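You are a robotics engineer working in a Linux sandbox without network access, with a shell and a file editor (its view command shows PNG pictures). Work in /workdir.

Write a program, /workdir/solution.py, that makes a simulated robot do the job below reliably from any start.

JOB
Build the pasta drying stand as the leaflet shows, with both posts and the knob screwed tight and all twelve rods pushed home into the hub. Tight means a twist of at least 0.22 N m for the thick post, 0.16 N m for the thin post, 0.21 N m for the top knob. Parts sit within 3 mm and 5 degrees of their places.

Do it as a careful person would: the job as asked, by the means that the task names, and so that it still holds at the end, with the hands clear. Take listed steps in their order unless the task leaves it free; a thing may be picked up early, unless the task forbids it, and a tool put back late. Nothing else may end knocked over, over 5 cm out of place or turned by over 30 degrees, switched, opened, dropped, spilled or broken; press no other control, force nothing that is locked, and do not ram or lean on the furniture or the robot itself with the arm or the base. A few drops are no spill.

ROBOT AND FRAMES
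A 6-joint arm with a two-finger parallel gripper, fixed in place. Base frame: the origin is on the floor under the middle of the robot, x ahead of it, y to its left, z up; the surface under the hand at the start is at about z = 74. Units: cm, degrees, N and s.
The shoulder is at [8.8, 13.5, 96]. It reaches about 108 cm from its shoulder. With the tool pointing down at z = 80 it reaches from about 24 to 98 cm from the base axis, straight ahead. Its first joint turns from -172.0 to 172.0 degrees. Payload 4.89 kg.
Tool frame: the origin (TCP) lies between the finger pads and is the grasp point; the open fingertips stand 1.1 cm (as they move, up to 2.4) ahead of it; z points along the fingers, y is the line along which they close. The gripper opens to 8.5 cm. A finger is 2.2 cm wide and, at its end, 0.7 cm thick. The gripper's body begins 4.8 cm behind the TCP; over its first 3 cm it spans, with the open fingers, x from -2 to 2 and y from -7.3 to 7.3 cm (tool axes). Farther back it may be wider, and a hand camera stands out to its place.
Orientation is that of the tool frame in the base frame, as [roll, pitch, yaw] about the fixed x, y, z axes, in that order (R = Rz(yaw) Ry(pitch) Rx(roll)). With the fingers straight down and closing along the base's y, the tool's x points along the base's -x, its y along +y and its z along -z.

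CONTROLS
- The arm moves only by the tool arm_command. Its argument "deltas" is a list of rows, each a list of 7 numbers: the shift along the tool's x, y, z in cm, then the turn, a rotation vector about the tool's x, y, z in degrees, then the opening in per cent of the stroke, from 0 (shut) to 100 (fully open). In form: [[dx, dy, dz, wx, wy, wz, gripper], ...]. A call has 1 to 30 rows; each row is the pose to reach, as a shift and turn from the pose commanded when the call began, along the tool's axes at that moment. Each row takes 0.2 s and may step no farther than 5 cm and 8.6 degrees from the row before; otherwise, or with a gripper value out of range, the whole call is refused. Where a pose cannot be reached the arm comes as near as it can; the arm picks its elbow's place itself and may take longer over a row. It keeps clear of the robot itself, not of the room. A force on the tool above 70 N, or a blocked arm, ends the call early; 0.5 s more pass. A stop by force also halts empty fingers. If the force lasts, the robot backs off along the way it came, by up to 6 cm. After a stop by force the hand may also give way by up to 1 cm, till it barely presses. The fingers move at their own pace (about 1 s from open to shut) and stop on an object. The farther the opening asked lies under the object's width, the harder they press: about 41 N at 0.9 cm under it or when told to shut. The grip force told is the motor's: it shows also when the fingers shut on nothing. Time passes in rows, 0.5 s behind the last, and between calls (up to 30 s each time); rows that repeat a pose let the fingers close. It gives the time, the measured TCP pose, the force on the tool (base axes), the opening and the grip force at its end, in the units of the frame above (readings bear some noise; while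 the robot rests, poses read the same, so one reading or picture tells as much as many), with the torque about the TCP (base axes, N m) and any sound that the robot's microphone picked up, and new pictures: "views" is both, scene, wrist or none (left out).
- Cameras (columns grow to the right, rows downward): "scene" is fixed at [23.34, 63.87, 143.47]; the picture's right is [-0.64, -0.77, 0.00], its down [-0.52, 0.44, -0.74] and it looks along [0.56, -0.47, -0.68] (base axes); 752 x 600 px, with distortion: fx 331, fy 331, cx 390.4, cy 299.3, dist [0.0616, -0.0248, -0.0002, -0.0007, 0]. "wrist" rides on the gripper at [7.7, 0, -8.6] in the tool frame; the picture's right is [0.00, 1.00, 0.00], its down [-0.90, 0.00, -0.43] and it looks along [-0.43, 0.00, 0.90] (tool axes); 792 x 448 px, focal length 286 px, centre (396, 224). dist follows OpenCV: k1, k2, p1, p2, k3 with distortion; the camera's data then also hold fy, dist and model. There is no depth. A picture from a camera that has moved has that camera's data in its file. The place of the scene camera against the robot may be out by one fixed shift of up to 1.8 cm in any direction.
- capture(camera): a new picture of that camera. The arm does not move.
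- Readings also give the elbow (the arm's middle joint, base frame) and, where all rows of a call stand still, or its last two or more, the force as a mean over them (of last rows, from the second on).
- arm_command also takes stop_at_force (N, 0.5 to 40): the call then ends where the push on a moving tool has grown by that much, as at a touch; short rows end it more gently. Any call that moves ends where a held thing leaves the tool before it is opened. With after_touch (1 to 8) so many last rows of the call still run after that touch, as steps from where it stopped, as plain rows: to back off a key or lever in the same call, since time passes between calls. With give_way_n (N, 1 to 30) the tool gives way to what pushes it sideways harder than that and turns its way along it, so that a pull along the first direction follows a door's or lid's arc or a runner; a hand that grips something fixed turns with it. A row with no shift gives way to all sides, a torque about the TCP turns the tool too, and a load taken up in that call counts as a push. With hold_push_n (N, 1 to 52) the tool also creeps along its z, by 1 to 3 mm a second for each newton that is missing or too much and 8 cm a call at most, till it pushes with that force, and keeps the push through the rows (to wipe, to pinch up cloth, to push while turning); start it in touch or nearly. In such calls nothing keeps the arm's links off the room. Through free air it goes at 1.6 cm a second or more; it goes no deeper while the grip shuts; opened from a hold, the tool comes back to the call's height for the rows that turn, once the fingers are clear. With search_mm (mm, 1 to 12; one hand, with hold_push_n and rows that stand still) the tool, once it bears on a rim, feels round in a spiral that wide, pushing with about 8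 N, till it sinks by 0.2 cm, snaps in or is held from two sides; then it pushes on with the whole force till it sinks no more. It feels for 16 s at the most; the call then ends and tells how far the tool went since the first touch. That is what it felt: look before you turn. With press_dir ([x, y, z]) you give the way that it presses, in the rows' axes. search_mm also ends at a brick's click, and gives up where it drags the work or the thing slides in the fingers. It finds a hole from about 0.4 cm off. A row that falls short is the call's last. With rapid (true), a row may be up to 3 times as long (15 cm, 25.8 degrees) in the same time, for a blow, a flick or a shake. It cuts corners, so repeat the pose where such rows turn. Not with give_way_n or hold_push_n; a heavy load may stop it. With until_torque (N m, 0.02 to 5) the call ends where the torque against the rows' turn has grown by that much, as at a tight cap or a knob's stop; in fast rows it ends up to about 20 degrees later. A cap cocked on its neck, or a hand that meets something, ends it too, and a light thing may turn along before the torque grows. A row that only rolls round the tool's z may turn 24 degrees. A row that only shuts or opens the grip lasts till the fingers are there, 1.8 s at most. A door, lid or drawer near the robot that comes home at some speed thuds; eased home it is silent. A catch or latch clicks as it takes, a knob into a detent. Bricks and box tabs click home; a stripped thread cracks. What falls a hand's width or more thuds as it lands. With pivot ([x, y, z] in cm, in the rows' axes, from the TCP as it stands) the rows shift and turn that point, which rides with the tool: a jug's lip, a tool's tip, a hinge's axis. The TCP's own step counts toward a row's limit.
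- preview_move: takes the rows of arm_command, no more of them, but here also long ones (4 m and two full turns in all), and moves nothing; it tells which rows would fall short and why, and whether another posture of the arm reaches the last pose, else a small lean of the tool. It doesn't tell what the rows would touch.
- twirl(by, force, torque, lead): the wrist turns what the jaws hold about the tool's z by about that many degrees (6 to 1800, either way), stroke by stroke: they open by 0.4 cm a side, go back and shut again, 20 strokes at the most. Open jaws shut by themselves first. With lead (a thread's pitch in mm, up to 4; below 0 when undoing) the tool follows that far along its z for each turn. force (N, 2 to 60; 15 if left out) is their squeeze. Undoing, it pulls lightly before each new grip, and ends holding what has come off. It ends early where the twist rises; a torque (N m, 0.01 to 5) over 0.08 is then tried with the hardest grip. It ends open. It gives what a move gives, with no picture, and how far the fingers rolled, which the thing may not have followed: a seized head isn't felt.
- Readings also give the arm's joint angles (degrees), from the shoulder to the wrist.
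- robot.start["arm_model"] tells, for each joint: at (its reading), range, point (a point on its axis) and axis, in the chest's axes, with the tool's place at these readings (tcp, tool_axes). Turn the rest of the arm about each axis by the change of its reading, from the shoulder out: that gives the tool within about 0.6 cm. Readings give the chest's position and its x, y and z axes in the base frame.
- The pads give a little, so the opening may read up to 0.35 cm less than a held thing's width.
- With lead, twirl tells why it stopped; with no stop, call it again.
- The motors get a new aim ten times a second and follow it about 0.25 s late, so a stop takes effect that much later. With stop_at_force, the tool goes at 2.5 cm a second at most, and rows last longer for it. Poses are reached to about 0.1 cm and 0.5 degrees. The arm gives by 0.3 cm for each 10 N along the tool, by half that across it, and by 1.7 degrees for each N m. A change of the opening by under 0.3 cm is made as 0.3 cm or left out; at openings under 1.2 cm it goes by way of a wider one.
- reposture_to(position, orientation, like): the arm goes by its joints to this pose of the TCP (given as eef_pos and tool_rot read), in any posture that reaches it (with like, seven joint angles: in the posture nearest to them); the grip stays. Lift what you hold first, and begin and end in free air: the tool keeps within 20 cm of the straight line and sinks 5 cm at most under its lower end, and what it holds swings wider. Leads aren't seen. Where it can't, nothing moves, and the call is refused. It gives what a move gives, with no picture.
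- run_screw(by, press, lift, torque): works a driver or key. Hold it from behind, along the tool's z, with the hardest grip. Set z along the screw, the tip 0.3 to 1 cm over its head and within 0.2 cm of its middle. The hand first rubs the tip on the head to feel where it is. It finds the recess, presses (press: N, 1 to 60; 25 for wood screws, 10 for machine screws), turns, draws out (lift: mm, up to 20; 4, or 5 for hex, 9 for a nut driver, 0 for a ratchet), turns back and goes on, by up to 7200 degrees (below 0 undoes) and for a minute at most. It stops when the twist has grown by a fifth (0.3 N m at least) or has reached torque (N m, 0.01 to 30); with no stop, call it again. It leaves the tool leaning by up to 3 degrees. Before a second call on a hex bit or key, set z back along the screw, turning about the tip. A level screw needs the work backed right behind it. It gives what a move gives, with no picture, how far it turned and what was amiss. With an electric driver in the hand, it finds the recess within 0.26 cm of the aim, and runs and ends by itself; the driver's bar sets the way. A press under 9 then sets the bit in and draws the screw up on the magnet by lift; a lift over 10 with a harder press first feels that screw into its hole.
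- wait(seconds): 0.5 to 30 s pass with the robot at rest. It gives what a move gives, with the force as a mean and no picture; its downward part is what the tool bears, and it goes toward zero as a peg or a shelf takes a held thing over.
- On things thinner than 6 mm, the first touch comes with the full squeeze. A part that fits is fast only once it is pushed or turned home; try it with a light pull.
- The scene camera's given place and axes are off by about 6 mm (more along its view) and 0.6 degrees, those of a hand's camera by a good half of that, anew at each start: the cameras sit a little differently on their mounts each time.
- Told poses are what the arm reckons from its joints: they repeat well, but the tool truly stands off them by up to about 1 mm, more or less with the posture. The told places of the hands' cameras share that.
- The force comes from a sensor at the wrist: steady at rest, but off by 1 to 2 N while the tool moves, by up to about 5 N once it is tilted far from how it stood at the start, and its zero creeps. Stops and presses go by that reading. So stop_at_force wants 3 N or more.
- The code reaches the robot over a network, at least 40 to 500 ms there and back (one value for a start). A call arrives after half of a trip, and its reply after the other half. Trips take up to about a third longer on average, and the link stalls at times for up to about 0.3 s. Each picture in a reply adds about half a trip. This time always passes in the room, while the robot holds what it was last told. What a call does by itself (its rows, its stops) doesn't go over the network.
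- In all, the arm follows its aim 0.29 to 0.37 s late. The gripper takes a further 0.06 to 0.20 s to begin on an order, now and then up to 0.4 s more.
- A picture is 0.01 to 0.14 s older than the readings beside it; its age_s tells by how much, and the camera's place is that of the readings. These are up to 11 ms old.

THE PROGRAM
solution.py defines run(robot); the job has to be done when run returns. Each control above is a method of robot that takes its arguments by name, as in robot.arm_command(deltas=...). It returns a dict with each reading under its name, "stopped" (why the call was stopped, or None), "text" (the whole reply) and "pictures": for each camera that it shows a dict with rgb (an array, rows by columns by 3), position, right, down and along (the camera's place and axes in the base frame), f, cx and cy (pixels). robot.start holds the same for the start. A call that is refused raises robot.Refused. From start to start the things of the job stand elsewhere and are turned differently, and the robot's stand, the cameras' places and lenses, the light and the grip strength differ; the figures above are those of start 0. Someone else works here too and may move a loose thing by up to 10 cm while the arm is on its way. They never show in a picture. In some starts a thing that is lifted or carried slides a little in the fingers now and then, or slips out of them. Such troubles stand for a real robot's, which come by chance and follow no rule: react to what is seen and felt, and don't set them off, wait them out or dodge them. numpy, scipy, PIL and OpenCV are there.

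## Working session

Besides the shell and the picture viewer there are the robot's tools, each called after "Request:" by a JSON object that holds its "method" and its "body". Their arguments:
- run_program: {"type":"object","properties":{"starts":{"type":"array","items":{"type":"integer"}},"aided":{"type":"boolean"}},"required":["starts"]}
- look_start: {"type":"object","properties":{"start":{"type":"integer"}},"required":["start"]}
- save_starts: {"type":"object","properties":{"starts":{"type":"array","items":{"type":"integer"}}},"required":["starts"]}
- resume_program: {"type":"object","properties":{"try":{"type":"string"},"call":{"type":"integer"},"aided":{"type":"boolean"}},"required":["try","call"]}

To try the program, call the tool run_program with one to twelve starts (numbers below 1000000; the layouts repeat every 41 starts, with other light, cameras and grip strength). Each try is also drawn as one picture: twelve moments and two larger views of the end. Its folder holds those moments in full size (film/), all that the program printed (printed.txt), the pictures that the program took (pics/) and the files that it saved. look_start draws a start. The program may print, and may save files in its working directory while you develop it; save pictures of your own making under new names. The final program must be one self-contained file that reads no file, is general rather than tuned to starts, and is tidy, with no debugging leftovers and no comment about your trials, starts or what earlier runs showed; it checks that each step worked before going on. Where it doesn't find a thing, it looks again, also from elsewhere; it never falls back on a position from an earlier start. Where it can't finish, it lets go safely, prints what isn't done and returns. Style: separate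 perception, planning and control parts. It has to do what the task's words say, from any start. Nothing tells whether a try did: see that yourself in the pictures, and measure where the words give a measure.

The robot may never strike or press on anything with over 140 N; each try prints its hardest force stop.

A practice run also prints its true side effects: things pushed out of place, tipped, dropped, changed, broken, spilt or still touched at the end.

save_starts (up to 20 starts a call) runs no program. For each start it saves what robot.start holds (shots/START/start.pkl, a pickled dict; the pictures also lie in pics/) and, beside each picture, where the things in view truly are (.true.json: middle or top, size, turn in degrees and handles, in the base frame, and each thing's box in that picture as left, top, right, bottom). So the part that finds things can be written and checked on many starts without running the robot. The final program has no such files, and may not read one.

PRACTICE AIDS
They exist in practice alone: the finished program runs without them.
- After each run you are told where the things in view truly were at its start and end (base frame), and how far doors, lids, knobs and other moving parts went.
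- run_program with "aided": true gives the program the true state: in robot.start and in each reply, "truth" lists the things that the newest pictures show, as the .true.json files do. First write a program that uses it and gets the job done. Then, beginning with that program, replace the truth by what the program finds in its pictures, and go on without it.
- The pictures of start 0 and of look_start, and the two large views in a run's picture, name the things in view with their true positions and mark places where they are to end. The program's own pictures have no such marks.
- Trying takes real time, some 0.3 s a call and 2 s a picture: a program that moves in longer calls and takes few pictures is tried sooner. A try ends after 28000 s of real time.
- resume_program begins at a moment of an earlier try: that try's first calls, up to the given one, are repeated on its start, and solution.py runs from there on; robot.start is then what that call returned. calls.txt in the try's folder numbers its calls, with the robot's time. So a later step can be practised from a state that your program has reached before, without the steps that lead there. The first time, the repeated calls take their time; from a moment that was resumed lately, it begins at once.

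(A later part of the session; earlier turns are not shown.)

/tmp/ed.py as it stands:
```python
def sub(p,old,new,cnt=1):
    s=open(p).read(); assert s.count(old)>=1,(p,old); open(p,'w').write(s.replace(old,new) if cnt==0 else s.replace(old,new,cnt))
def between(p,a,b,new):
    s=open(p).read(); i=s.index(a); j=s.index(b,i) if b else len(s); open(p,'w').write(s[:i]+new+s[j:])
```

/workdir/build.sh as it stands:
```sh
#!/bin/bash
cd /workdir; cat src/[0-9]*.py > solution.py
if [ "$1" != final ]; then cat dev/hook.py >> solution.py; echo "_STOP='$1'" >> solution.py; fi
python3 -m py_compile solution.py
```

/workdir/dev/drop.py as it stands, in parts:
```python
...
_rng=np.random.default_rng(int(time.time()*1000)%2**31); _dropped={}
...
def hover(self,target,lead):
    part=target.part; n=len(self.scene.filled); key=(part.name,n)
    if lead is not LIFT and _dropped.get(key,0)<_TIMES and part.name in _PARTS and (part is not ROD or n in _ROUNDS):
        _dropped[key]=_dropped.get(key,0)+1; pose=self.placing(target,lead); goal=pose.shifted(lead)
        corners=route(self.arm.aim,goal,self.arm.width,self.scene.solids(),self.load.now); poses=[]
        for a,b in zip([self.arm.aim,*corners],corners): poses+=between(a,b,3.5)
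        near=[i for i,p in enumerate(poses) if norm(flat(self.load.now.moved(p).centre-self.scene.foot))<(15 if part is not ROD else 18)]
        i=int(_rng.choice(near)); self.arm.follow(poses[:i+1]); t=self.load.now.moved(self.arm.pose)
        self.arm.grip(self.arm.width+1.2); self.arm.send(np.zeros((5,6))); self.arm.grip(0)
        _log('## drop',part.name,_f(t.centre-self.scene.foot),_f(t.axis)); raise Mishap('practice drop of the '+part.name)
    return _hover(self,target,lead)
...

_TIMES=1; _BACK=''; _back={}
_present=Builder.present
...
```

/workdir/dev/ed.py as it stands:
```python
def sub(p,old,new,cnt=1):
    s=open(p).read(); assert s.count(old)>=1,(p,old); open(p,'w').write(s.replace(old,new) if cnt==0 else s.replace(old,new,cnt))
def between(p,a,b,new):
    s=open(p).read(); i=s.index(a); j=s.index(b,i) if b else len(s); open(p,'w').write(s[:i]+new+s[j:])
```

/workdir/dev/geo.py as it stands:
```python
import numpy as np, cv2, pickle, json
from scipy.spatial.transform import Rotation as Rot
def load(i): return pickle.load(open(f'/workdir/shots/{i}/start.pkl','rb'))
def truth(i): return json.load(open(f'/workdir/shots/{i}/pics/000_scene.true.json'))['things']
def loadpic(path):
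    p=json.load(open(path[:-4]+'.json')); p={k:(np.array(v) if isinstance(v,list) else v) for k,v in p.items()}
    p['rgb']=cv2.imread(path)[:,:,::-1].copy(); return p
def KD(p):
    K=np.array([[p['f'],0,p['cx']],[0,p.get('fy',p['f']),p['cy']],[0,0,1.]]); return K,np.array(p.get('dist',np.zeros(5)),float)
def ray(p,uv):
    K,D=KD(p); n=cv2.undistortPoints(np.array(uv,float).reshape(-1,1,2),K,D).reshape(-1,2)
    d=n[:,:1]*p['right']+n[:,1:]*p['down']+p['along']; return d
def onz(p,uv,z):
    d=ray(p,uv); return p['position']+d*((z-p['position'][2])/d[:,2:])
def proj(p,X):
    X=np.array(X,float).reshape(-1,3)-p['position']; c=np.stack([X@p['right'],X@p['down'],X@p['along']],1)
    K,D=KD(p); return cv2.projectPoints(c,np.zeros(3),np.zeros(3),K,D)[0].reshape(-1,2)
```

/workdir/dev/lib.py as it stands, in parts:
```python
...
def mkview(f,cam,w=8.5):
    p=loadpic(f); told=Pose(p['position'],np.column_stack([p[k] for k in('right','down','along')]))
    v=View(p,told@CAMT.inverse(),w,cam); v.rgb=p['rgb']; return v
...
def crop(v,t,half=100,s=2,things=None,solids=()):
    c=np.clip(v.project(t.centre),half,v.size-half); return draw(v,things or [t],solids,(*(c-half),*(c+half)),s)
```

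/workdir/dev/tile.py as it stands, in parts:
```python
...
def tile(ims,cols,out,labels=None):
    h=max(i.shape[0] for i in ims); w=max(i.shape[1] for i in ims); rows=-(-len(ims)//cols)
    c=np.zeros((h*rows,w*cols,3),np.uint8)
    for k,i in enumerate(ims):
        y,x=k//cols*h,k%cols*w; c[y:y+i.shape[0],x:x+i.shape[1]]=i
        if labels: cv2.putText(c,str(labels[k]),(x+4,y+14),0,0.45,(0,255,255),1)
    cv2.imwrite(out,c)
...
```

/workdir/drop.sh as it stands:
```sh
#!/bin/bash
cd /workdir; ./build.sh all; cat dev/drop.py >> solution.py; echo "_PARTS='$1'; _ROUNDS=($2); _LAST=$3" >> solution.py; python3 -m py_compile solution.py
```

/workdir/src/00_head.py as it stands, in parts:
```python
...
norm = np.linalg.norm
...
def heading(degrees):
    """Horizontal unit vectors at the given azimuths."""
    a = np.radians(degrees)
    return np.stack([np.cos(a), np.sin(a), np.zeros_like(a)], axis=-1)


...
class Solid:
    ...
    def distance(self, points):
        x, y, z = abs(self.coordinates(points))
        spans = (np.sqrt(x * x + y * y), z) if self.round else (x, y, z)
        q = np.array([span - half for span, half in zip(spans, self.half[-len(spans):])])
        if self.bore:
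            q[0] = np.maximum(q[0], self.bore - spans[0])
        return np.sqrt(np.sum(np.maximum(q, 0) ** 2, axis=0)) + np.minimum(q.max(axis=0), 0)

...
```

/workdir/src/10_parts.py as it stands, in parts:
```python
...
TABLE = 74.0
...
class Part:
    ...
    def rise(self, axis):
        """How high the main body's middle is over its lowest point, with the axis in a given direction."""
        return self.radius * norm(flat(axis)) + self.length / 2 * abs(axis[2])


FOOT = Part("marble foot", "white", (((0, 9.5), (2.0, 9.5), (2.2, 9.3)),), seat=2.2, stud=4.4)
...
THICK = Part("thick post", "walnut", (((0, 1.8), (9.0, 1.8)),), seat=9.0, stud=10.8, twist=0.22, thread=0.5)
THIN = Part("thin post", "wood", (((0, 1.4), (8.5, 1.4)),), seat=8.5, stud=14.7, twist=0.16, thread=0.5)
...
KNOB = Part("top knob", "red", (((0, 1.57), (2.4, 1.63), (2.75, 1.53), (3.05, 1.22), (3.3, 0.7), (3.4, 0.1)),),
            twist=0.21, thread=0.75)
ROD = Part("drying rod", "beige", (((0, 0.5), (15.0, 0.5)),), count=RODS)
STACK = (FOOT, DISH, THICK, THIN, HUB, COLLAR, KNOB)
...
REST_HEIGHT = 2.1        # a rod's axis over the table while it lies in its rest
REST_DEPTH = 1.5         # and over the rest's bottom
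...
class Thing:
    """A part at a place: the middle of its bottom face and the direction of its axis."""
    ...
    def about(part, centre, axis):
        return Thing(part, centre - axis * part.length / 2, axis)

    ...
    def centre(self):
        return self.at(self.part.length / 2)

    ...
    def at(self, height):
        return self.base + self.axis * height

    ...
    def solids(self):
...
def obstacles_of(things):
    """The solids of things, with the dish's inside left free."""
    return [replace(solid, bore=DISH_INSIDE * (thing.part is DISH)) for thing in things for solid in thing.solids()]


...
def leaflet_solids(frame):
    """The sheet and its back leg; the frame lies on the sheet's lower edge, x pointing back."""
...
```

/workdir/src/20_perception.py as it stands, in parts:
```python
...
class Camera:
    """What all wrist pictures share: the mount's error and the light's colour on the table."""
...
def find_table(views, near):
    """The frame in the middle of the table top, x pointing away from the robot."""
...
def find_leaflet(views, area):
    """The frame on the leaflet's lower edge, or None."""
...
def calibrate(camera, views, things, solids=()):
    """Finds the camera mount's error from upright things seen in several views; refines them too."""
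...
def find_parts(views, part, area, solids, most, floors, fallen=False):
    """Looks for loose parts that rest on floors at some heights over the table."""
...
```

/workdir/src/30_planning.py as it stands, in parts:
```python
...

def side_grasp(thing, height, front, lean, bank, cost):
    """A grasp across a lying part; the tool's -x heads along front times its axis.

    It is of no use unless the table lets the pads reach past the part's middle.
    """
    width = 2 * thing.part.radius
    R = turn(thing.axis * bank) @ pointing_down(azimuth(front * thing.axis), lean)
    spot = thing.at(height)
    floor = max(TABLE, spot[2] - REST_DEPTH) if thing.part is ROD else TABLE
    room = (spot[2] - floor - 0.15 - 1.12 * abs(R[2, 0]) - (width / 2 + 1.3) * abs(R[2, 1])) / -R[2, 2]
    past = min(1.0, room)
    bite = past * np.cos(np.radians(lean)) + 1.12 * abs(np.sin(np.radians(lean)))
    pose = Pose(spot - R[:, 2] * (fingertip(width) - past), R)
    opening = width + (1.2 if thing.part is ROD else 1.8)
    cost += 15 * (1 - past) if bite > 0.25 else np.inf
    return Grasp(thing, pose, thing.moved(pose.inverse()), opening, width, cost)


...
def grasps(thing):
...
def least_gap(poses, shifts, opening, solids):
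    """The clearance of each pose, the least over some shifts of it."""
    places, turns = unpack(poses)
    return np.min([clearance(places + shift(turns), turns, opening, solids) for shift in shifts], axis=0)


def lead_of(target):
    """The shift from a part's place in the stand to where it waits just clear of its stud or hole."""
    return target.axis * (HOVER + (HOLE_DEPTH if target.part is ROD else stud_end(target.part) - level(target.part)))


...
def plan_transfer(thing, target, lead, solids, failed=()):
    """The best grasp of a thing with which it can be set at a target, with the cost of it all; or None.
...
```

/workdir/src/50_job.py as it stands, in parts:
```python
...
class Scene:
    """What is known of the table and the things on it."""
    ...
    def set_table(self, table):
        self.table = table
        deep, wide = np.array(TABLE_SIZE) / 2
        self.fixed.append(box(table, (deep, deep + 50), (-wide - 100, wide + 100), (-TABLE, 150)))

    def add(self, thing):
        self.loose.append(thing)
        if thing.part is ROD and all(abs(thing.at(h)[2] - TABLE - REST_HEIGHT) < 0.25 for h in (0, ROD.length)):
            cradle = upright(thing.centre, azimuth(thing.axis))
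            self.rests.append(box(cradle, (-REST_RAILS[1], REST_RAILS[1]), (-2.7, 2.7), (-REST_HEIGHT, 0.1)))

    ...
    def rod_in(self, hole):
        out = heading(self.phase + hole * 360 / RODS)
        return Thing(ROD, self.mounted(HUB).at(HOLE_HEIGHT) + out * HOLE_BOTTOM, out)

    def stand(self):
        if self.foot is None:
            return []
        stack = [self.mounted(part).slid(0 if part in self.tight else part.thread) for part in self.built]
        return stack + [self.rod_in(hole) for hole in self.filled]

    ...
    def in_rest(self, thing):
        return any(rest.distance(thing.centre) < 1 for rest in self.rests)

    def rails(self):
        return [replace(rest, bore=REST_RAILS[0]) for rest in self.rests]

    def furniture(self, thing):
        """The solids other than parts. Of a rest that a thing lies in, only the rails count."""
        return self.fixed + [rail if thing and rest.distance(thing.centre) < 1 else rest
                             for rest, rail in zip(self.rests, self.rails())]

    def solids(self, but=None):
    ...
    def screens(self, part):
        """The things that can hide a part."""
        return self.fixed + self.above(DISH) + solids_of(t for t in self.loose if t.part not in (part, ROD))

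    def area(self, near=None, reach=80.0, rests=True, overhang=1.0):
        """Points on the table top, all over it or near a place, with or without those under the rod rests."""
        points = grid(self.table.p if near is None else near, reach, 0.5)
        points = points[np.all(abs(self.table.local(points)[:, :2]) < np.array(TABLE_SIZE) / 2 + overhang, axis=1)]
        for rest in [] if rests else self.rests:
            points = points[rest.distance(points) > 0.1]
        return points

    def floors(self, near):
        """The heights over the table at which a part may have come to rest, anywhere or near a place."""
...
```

```bash
cd /workdir && cat dev/run.py; cat dev/tile.py; cd dev && python3 - <<'E'
import cv2,numpy as np
d='/workdir/runs/049_start226/pics/'
ims=[cv2.imread(d+'%d_wrist.png'%i) for i in (487,489,491,493,495,498)]
for im,i in zip(ims,(487,489,491,493,495,498)): cv2.putText(im,str(i),(5,25),0,0.8,(0,255,255),2)
cv2.imwrite('o.png',np.vstack([np.hstack(ims[i:i+2]) for i in (0,2,4)]))
E
```

```text
from lib import *
class Run:
    def __init__(s,d):
        s.d=d if d.startswith('/') else '/workdir/'+d; s.sc=pickle.load(open(s.d+'/scene.pkl','rb')); s.V=pickle.load(open(s.d+'/views.pkl','rb'))
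        s.files=sorted(glob.glob(s.d+'/pics/*_wrist.png'),key=lambda f:int(os.path.basename(f).split('_')[0]))[1:]
        s.cam=Camera(); s.cam.error=s.sc['error']; s.cam.tint=s.sc['tint']
    def view(s,i):
        t,cp,cR,tp,tR,w=s.V[i]; p=loadpic(s.files[i]); v=View(p,Pose(tp,tR),w,s.cam); v.rgb=p['rgb']; return v
    def scene(s):
        sc=Scene(); sc.table=Pose(*s.sc['table']); sc.fixed=[Solid(Pose(p,R),h,r) for p,R,h,r in s.sc['fixed']]; sc.foot=s.sc['foot']
        if not sc.fixed[1].round: sc.fixed.insert(1,BODY[1])
        P={p.name:p for p in (*STACK,ROD)}
        for n,b,a in s.sc['loose']: sc.add(Thing(P[n],b,a))
        return sc
import sys,cv2,numpy as np
def tile(ims,cols,out,labels=None):
    h=max(i.shape[0] for i in ims); w=max(i.shape[1] for i in ims); rows=-(-len(ims)//cols)
    c=np.zeros((h*rows,w*cols,3),np.uint8)
    for k,i in enumerate(ims):
        y,x=k//cols*h,k%cols*w; c[y:y+i.shape[0],x:x+i.shape[1]]=i
        if labels: cv2.putText(c,str(labels[k]),(x+4,y+14),0,0.45,(0,255,255),1)
    cv2.imwrite(out,c)
if __name__=='__main__':
    # out cols scale crop(x0,y0,x1,y1|-) files
    out,cols,s,crop=sys.argv[1],int(sys.argv[2]),float(sys.argv[3]),sys.argv[4]; ims=[]
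    for f in sys.argv[5:]:
        i=cv2.imread(f)
        if crop!='-':
            x0,y0,x1,y1=map(int,crop.split(',')); i=i[y0:y1,x0:x1]
        ims.append(cv2.resize(i,None,fx=s,fy=s,interpolation=cv2.INTER_CUBIC if s>1 else cv2.INTER_AREA))
    tile(ims,cols,out,[f.split('/')[-1][:-4] for f in sys.argv[5:]])
```

View /workdir/dev/o.png

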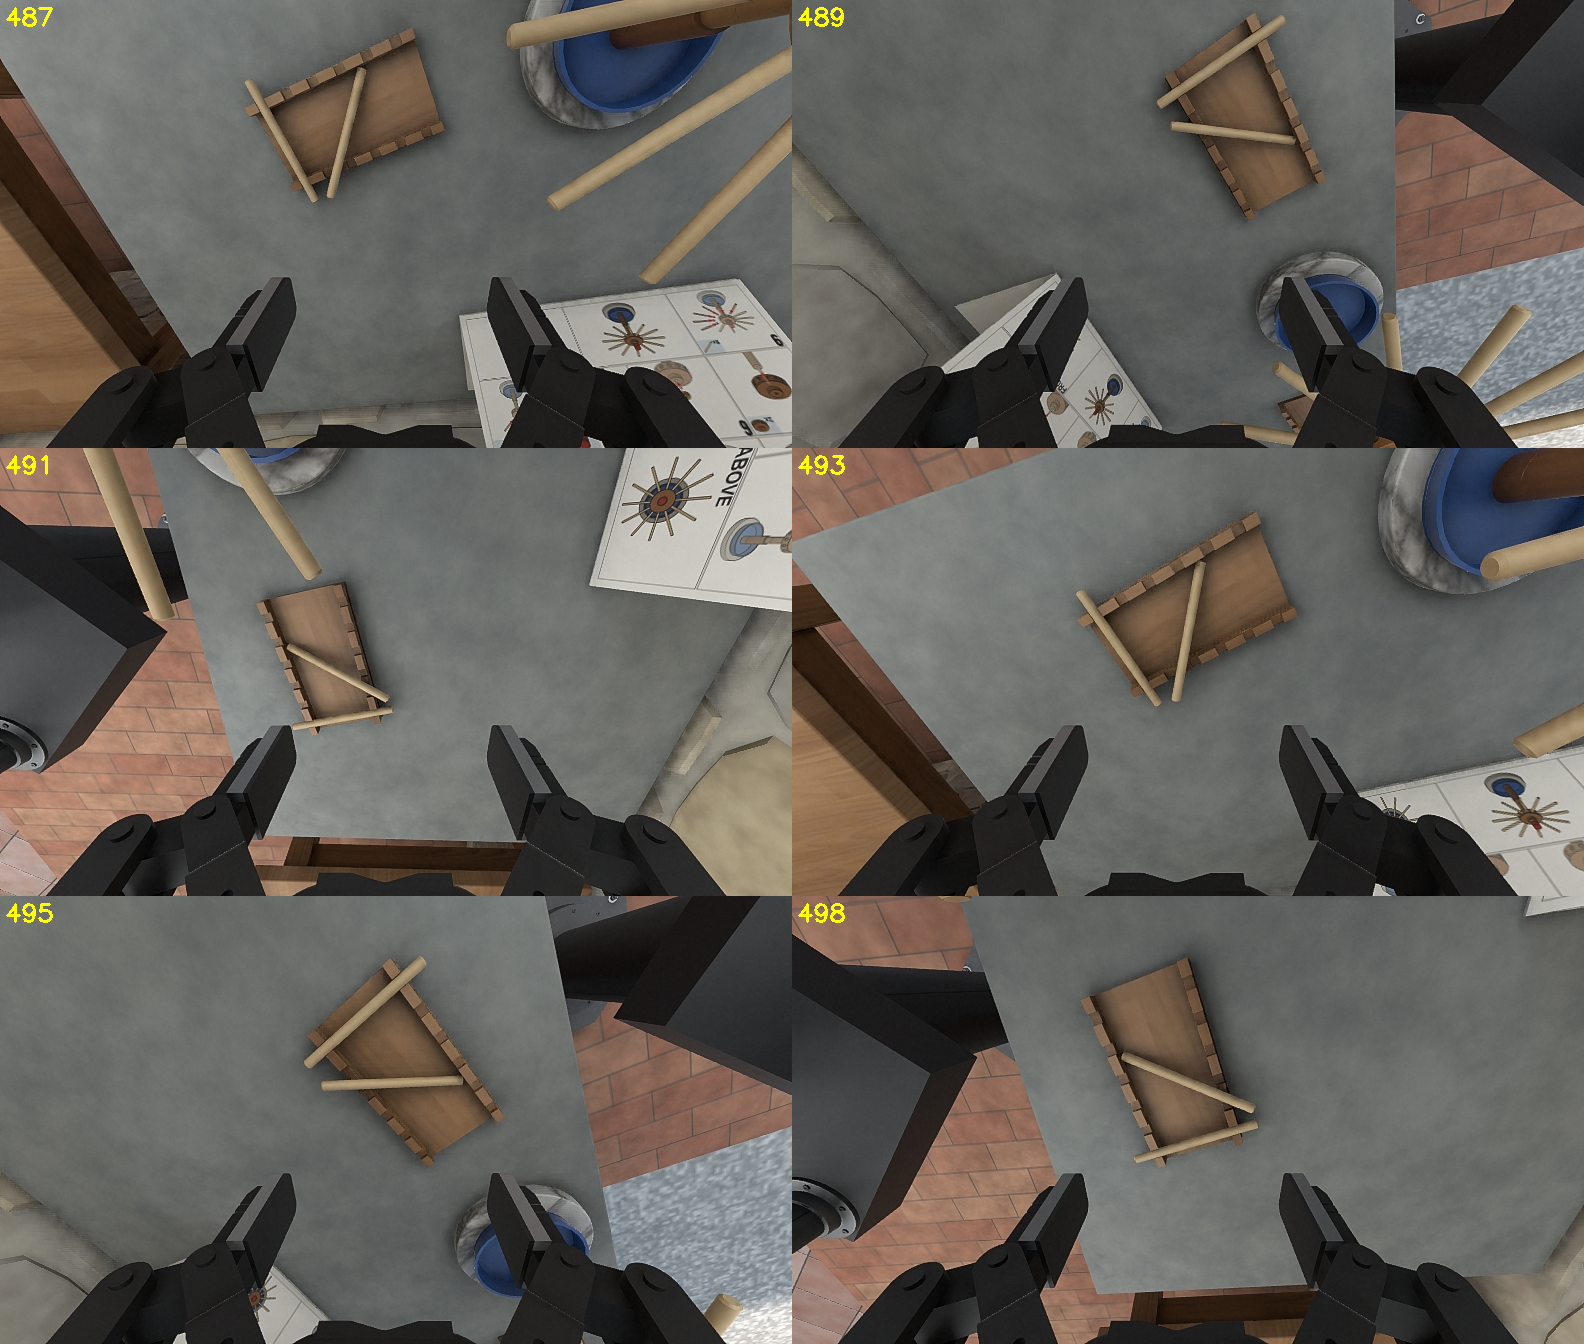

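```bash
cd /workdir/dev && cat > t226.py <<'E'
from lib import *
d='/workdir/runs/049_start226/pics/'
files=sorted(glob.glob(d+'*_wrist.png'),key=lambda f:int(os.path.basename(f).split('_')[0]))
cam=Camera(); v0=mkview(files[1],cam); cam.tint=v0.table[1:]
sc=Scene(); sc.foot=np.array([46.5,-15.4,74.])
views=[mkview(f,cam) for f in files[1:7]]
sc.set_table(find_table(views,np.array([60,-20,74.])))
views+=[mkview(f,cam) for f in files[7:11]]
sc.fixed+=leaflet_solids(find_leaflet(views,sc.area()[::4]))
for c,a in [((75.6,12.5),-32),((73.9,9.8),-32),((72.2,7.1),-32),((70.5,4.4),-32),((68.8,1.6),-32),((67.1,-1.1),-32),((33,-32.3),-31),((31.4,-35.1),-31),((29.7,-37.8),-31),((28.1,-40.6),-31),((26.4,-43.3),-31),((24.8,-46.1),-31)]:
    sc.add(Thing.about(ROD,np.array([*c,76.1]),heading(np.array(float(a)))))
sc.loose=[]
sc.built=list(STACK); sc.tight={THICK,THIN,KNOB}; sc.phase=47.; sc.filled=set(range(1,12))
vs=[mkview(d+'%d_wrist.png'%i,cam) for i in (487,489,491,493,495,498)]
ts=find_parts(vs,ROD,sc.area(np.array([30,-40,74.]),12),sc.screens(ROD),4,sc.floors(None),True)
for t in ts: print(t.centre,t.axis,t.at(0),t.at(15))
pickle.dump((sc.table.p,sc.table.R),open('/tmp/t226.pkl','wb'))
t=min(ts,key=lambda t:norm(t.centre-[29.9,-40.8,76.2])); sc.add(t)
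print('rest dist',[round(float(r.distance(t.centre)),1) for r in sc.rests[6:]])
tg=sc.rod_in(0)
for name,sol in (('now',sc.solids(t)),('rails',sc.fixed+sc.rails()+obstacles_of(sc.stand()))):
    G=grasps(t); P=[g.pose for g in G]
    g=least_gap(P,[lambda R,by=by:-by*R[...,2] for by in (0,4,9)],G[0].opening,sol)
    ok=(g>=0.1)&np.isfinite([x.cost for x in G])
    print(name,ok.sum(),g.max(),(p:=plan_transfer(t,tg,lead_of(tg),sol)) and p.cost)
E
python3 t226.py
```

```text
[ 25.31 -46.16  76.74] [-0.86  0.51 -0.01] [ 31.77 -49.98  76.82] [ 18.85 -42.35  76.66]
rest dist [13.2, 9.9, 6.8, 3.5, 0.6, 0.5]
now 517 1.6569895261812322 2.6531472185252425
rails 520 2.873567869727756 2.6531472185252425
```

```bash
cd /workdir/dev && python3 - <<'E'
from ed import *
sub('t226.py',"vs=[mkview","""close=[mkview(f,cam) for f in files[11:14]]
foot=Thing(FOOT,sc.foot,Z)
for some in (close,close+views): foot,=calibrate(cam,some,[foot],sc.fixed)
print(foot.base,cam.error)
vs=[mkview""")
sub('t226.py',"print('rest dist'","tile([crop(v,t,110,2,ts) for v in vs],3,'o.png')\nprint('rest dist'")
E
python3 t226.py
```

```text
[ 46.46 -15.37  74.  ] [ 0.31 -0.34 -0.51 -0.31 -0.38  0.09]
[ 24.73 -46.06  76.11] [-0.86  0.51 -0.  ] [ 31.16 -49.92  76.11] [ 18.3  -42.2   76.11]
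[ 29.8  -40.74  76.24] [-0.33  0.93 -0.15] [ 32.29 -47.73  77.36] [ 27.31 -33.76  75.11]
rest dist [6.2, 3.0, 0.0, 0.0, 1.2, 4.5]
now 25 0.7469311153213075 None
rails 216 1.9486252423317876 6.980888309308405
```

```bash
cd /workdir && python3 - <<'E'
import sys; sys.path.insert(0,'dev')
from ed import *
sub('src/50_job.py','''        """The solids other than parts. Of a rest that a thing lies in, only the rails count."""
        return self.fixed + [rail if thing and rest.distance(thing.centre) < 1 else rest
                             for rest, rail in zip(self.rests, self.rails())]
''','''        """The solids other than parts. For a thing that lies in a rest, only the rails count."""
        return self.fixed + (self.rails() if thing and self.in_rest(thing) else self.rests)
''')
sub('src/30_planning.py','''def side_grasp(thing, height, front, lean, bank, cost):''','''def floor_under(thing, spot):
    """How far down the fingers may reach at a spot of a lying part. A rod that is off the table may be in a rest."""
    if thing.part is not ROD:
        return TABLE
    raised = thing.centre[2] - ROD.rise(thing.axis) > TABLE + 0.35
    return max(spot[2] - REST_DEPTH, TABLE + raised * (REST_HEIGHT - REST_DEPTH))


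def side_grasp(thing, height, front, lean, bank, cost):''')
sub('src/30_planning.py','''    floor = max(TABLE, spot[2] - REST_DEPTH) if thing.part is ROD else TABLE
    room = (spot[2] - floor - 0.15 - 1.12 * abs(R[2, 0]) - (width / 2 + 1.3) * abs(R[2, 1])) / -R[2, 2]
''','''    depth = spot[2] - floor_under(thing, spot)
    room = (depth - 0.15 - 1.12 * abs(R[2, 0]) - (width / 2 + 1.3) * abs(R[2, 1])) / -R[2, 2]
''')
sub('dev/drop.py',"i=int(_rng.choice(near));","i=int(_rng.integers(0,min(11,len(poses)))) if _EARLY else int(_rng.choice(near));")
sub('dev/drop.py',"_TIMES=1;","_EARLY=False; _TIMES=1;")
E
cd dev && python3 t226.py | tail -2; cd ..; cat dev/summ.py; cat dev/slips.py | head -20; grep -h "left the tool" runs/04[89]_*/printed.txt | grep -o "row [0-9]*" | sort | uniq -c; ls runs/046_start2
```

```text
now 230 2.1011400500084334 6.980888309308405
rails 230 2.1011400500084334 6.980888309308405
import sys,re,numpy as np
for d in sys.argv[1:]:
    L=open(d+'/log.txt').read().split('\n'); P={}; n=0; fails=0; sh=[]
    for l in L:
        if l.startswith('  push az'):
            w=l.split(); n+=1; fails+=w[7]=='False'; P[int(w[2])]=(int(w[4]),int(w[6]))
            if w[7]=='True': sh.append(eval(w[8])[0])
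    E=[l.split() for l in L if l.startswith('  rodend')][-12:]
    ex=[float(w[4]) for w in E]; odd=[]
    for w in E:
        k=min(P,key=lambda a:abs((a-int(w[2])+180)%360-180)); b,f=P[k]
        if abs(b)>3 or f<0 or abs(float(w[6]))>0.9: odd.append('b%d%s:y%s'%(b,'F'*(f<0),w[6]))
    tw=[]; 
    for i,l in enumerate(L):
        if l.startswith('>> tighten'): tw.append([])
        if 'tighten/wrench' in l: tw[-1].append(float(re.search(r'Tz (\S+)',l).group(1)))
    t=[l for l in L if l.startswith(' c')][-1].split()[1]
    sl=[float(l.split()[-1]) for l in L if l.startswith('  load')]
    print(d.split('/')[-1],t,'push %d/%d'%(n-fails,n),'short %.2f..%.2f'%(min(sh),max(sh)) if sh else '','ex %.2f..%.2f'%(min(ex),max(ex)) if ex else '','minsup %s'%min(w[10] for w in E) if E else '',*odd,'tw',*['%.2f'%sorted(x[-4:])[-2] for x in tw if x],'slid',*['%.1f'%s for s in sl if s>.3])
    for l in L:
        if l.startswith('!!') and l.split()[1] in('put_on','screw','shift','press_in','insert_rod','check_rods','seek','survey','measure_holes') or l.startswith('>> seek') or l.startswith('>> shift') or l.startswith('>> press') or 'Traceback' in l or 'out of reach' in l or 'leant' in l or ('stopped' in l and 'travel' in l): print('     ',l[:60] if not l.startswith(' c') else l[:45]+' '+l[l.find(' w ')+12:][:80])
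import glob,re,pickle,numpy as np,os
tot=0; nr=0
for d in sorted(glob.glob('/workdir/runs/0*')):
    b=os.path.basename(d)
    if b[:3] in('039','041','036','037') or not os.path.exists(d+'/log.txt') or not os.path.exists(d+'/scene.pkl'): continue
    L=open(d+'/log.txt').read().split('\n')
    picks=sum(l.startswith('>> take') for l in L)
    if picks==0: continue
    tot+=picks; nr+=1
    foot=pickle.load(open(d+'/scene.pkl','rb'))['foot']
    ev=[]; n=0; t0=0
    for i,l in enumerate(L):
        if l.startswith('>> take'): part=l[8:]; n+=1
        if ' take/grip' in l or 'take/grip' in l: t0=float(l.split()[1][1:])
        if l.startswith(' c') and 'the held thing' in l:
            w=l.split(); p=np.array(eval(w[4])); v=p-foot
            az=(np.degrees(np.arctan2(v[1],v[0])-np.arctan2(foot[1],foot[0]-6))+180)%360-180
            ev.append('#%d %s %s dt%.0f r%.0f az%.0f z%.0f'%(n,part.strip(),w[2],float(w[1][1:])-t0,np.hypot(*v[:2]),az,v[2]))
    if ev: print(b,picks,ev)
print(nr,tot)
      3 row 10
      2 row 3
      1 row 30
      2 row 4
      1 row 6
      2 row 8
calls.txt
film.png
log.txt
printed.txt
scene.pkl
solution.py
views.pkl
```

```bash
cd /workdir && ./drop.sh 'drying rod' '0,1,2,3,4,5,6,7,8,9,10,11' 12 && echo "_EARLY=True" >> solution.py && tail -5 solution.py
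```

```text
    if name in _BACK and name not in _back: _back[name]=1; raise Mishap('practice put back of the '+name)
    return v
Builder.present=present
_PARTS='drying rod'; _ROUNDS=(0,1,2,3,4,5,6,7,8,9,10,11); _LAST=12
_EARLY=True
```

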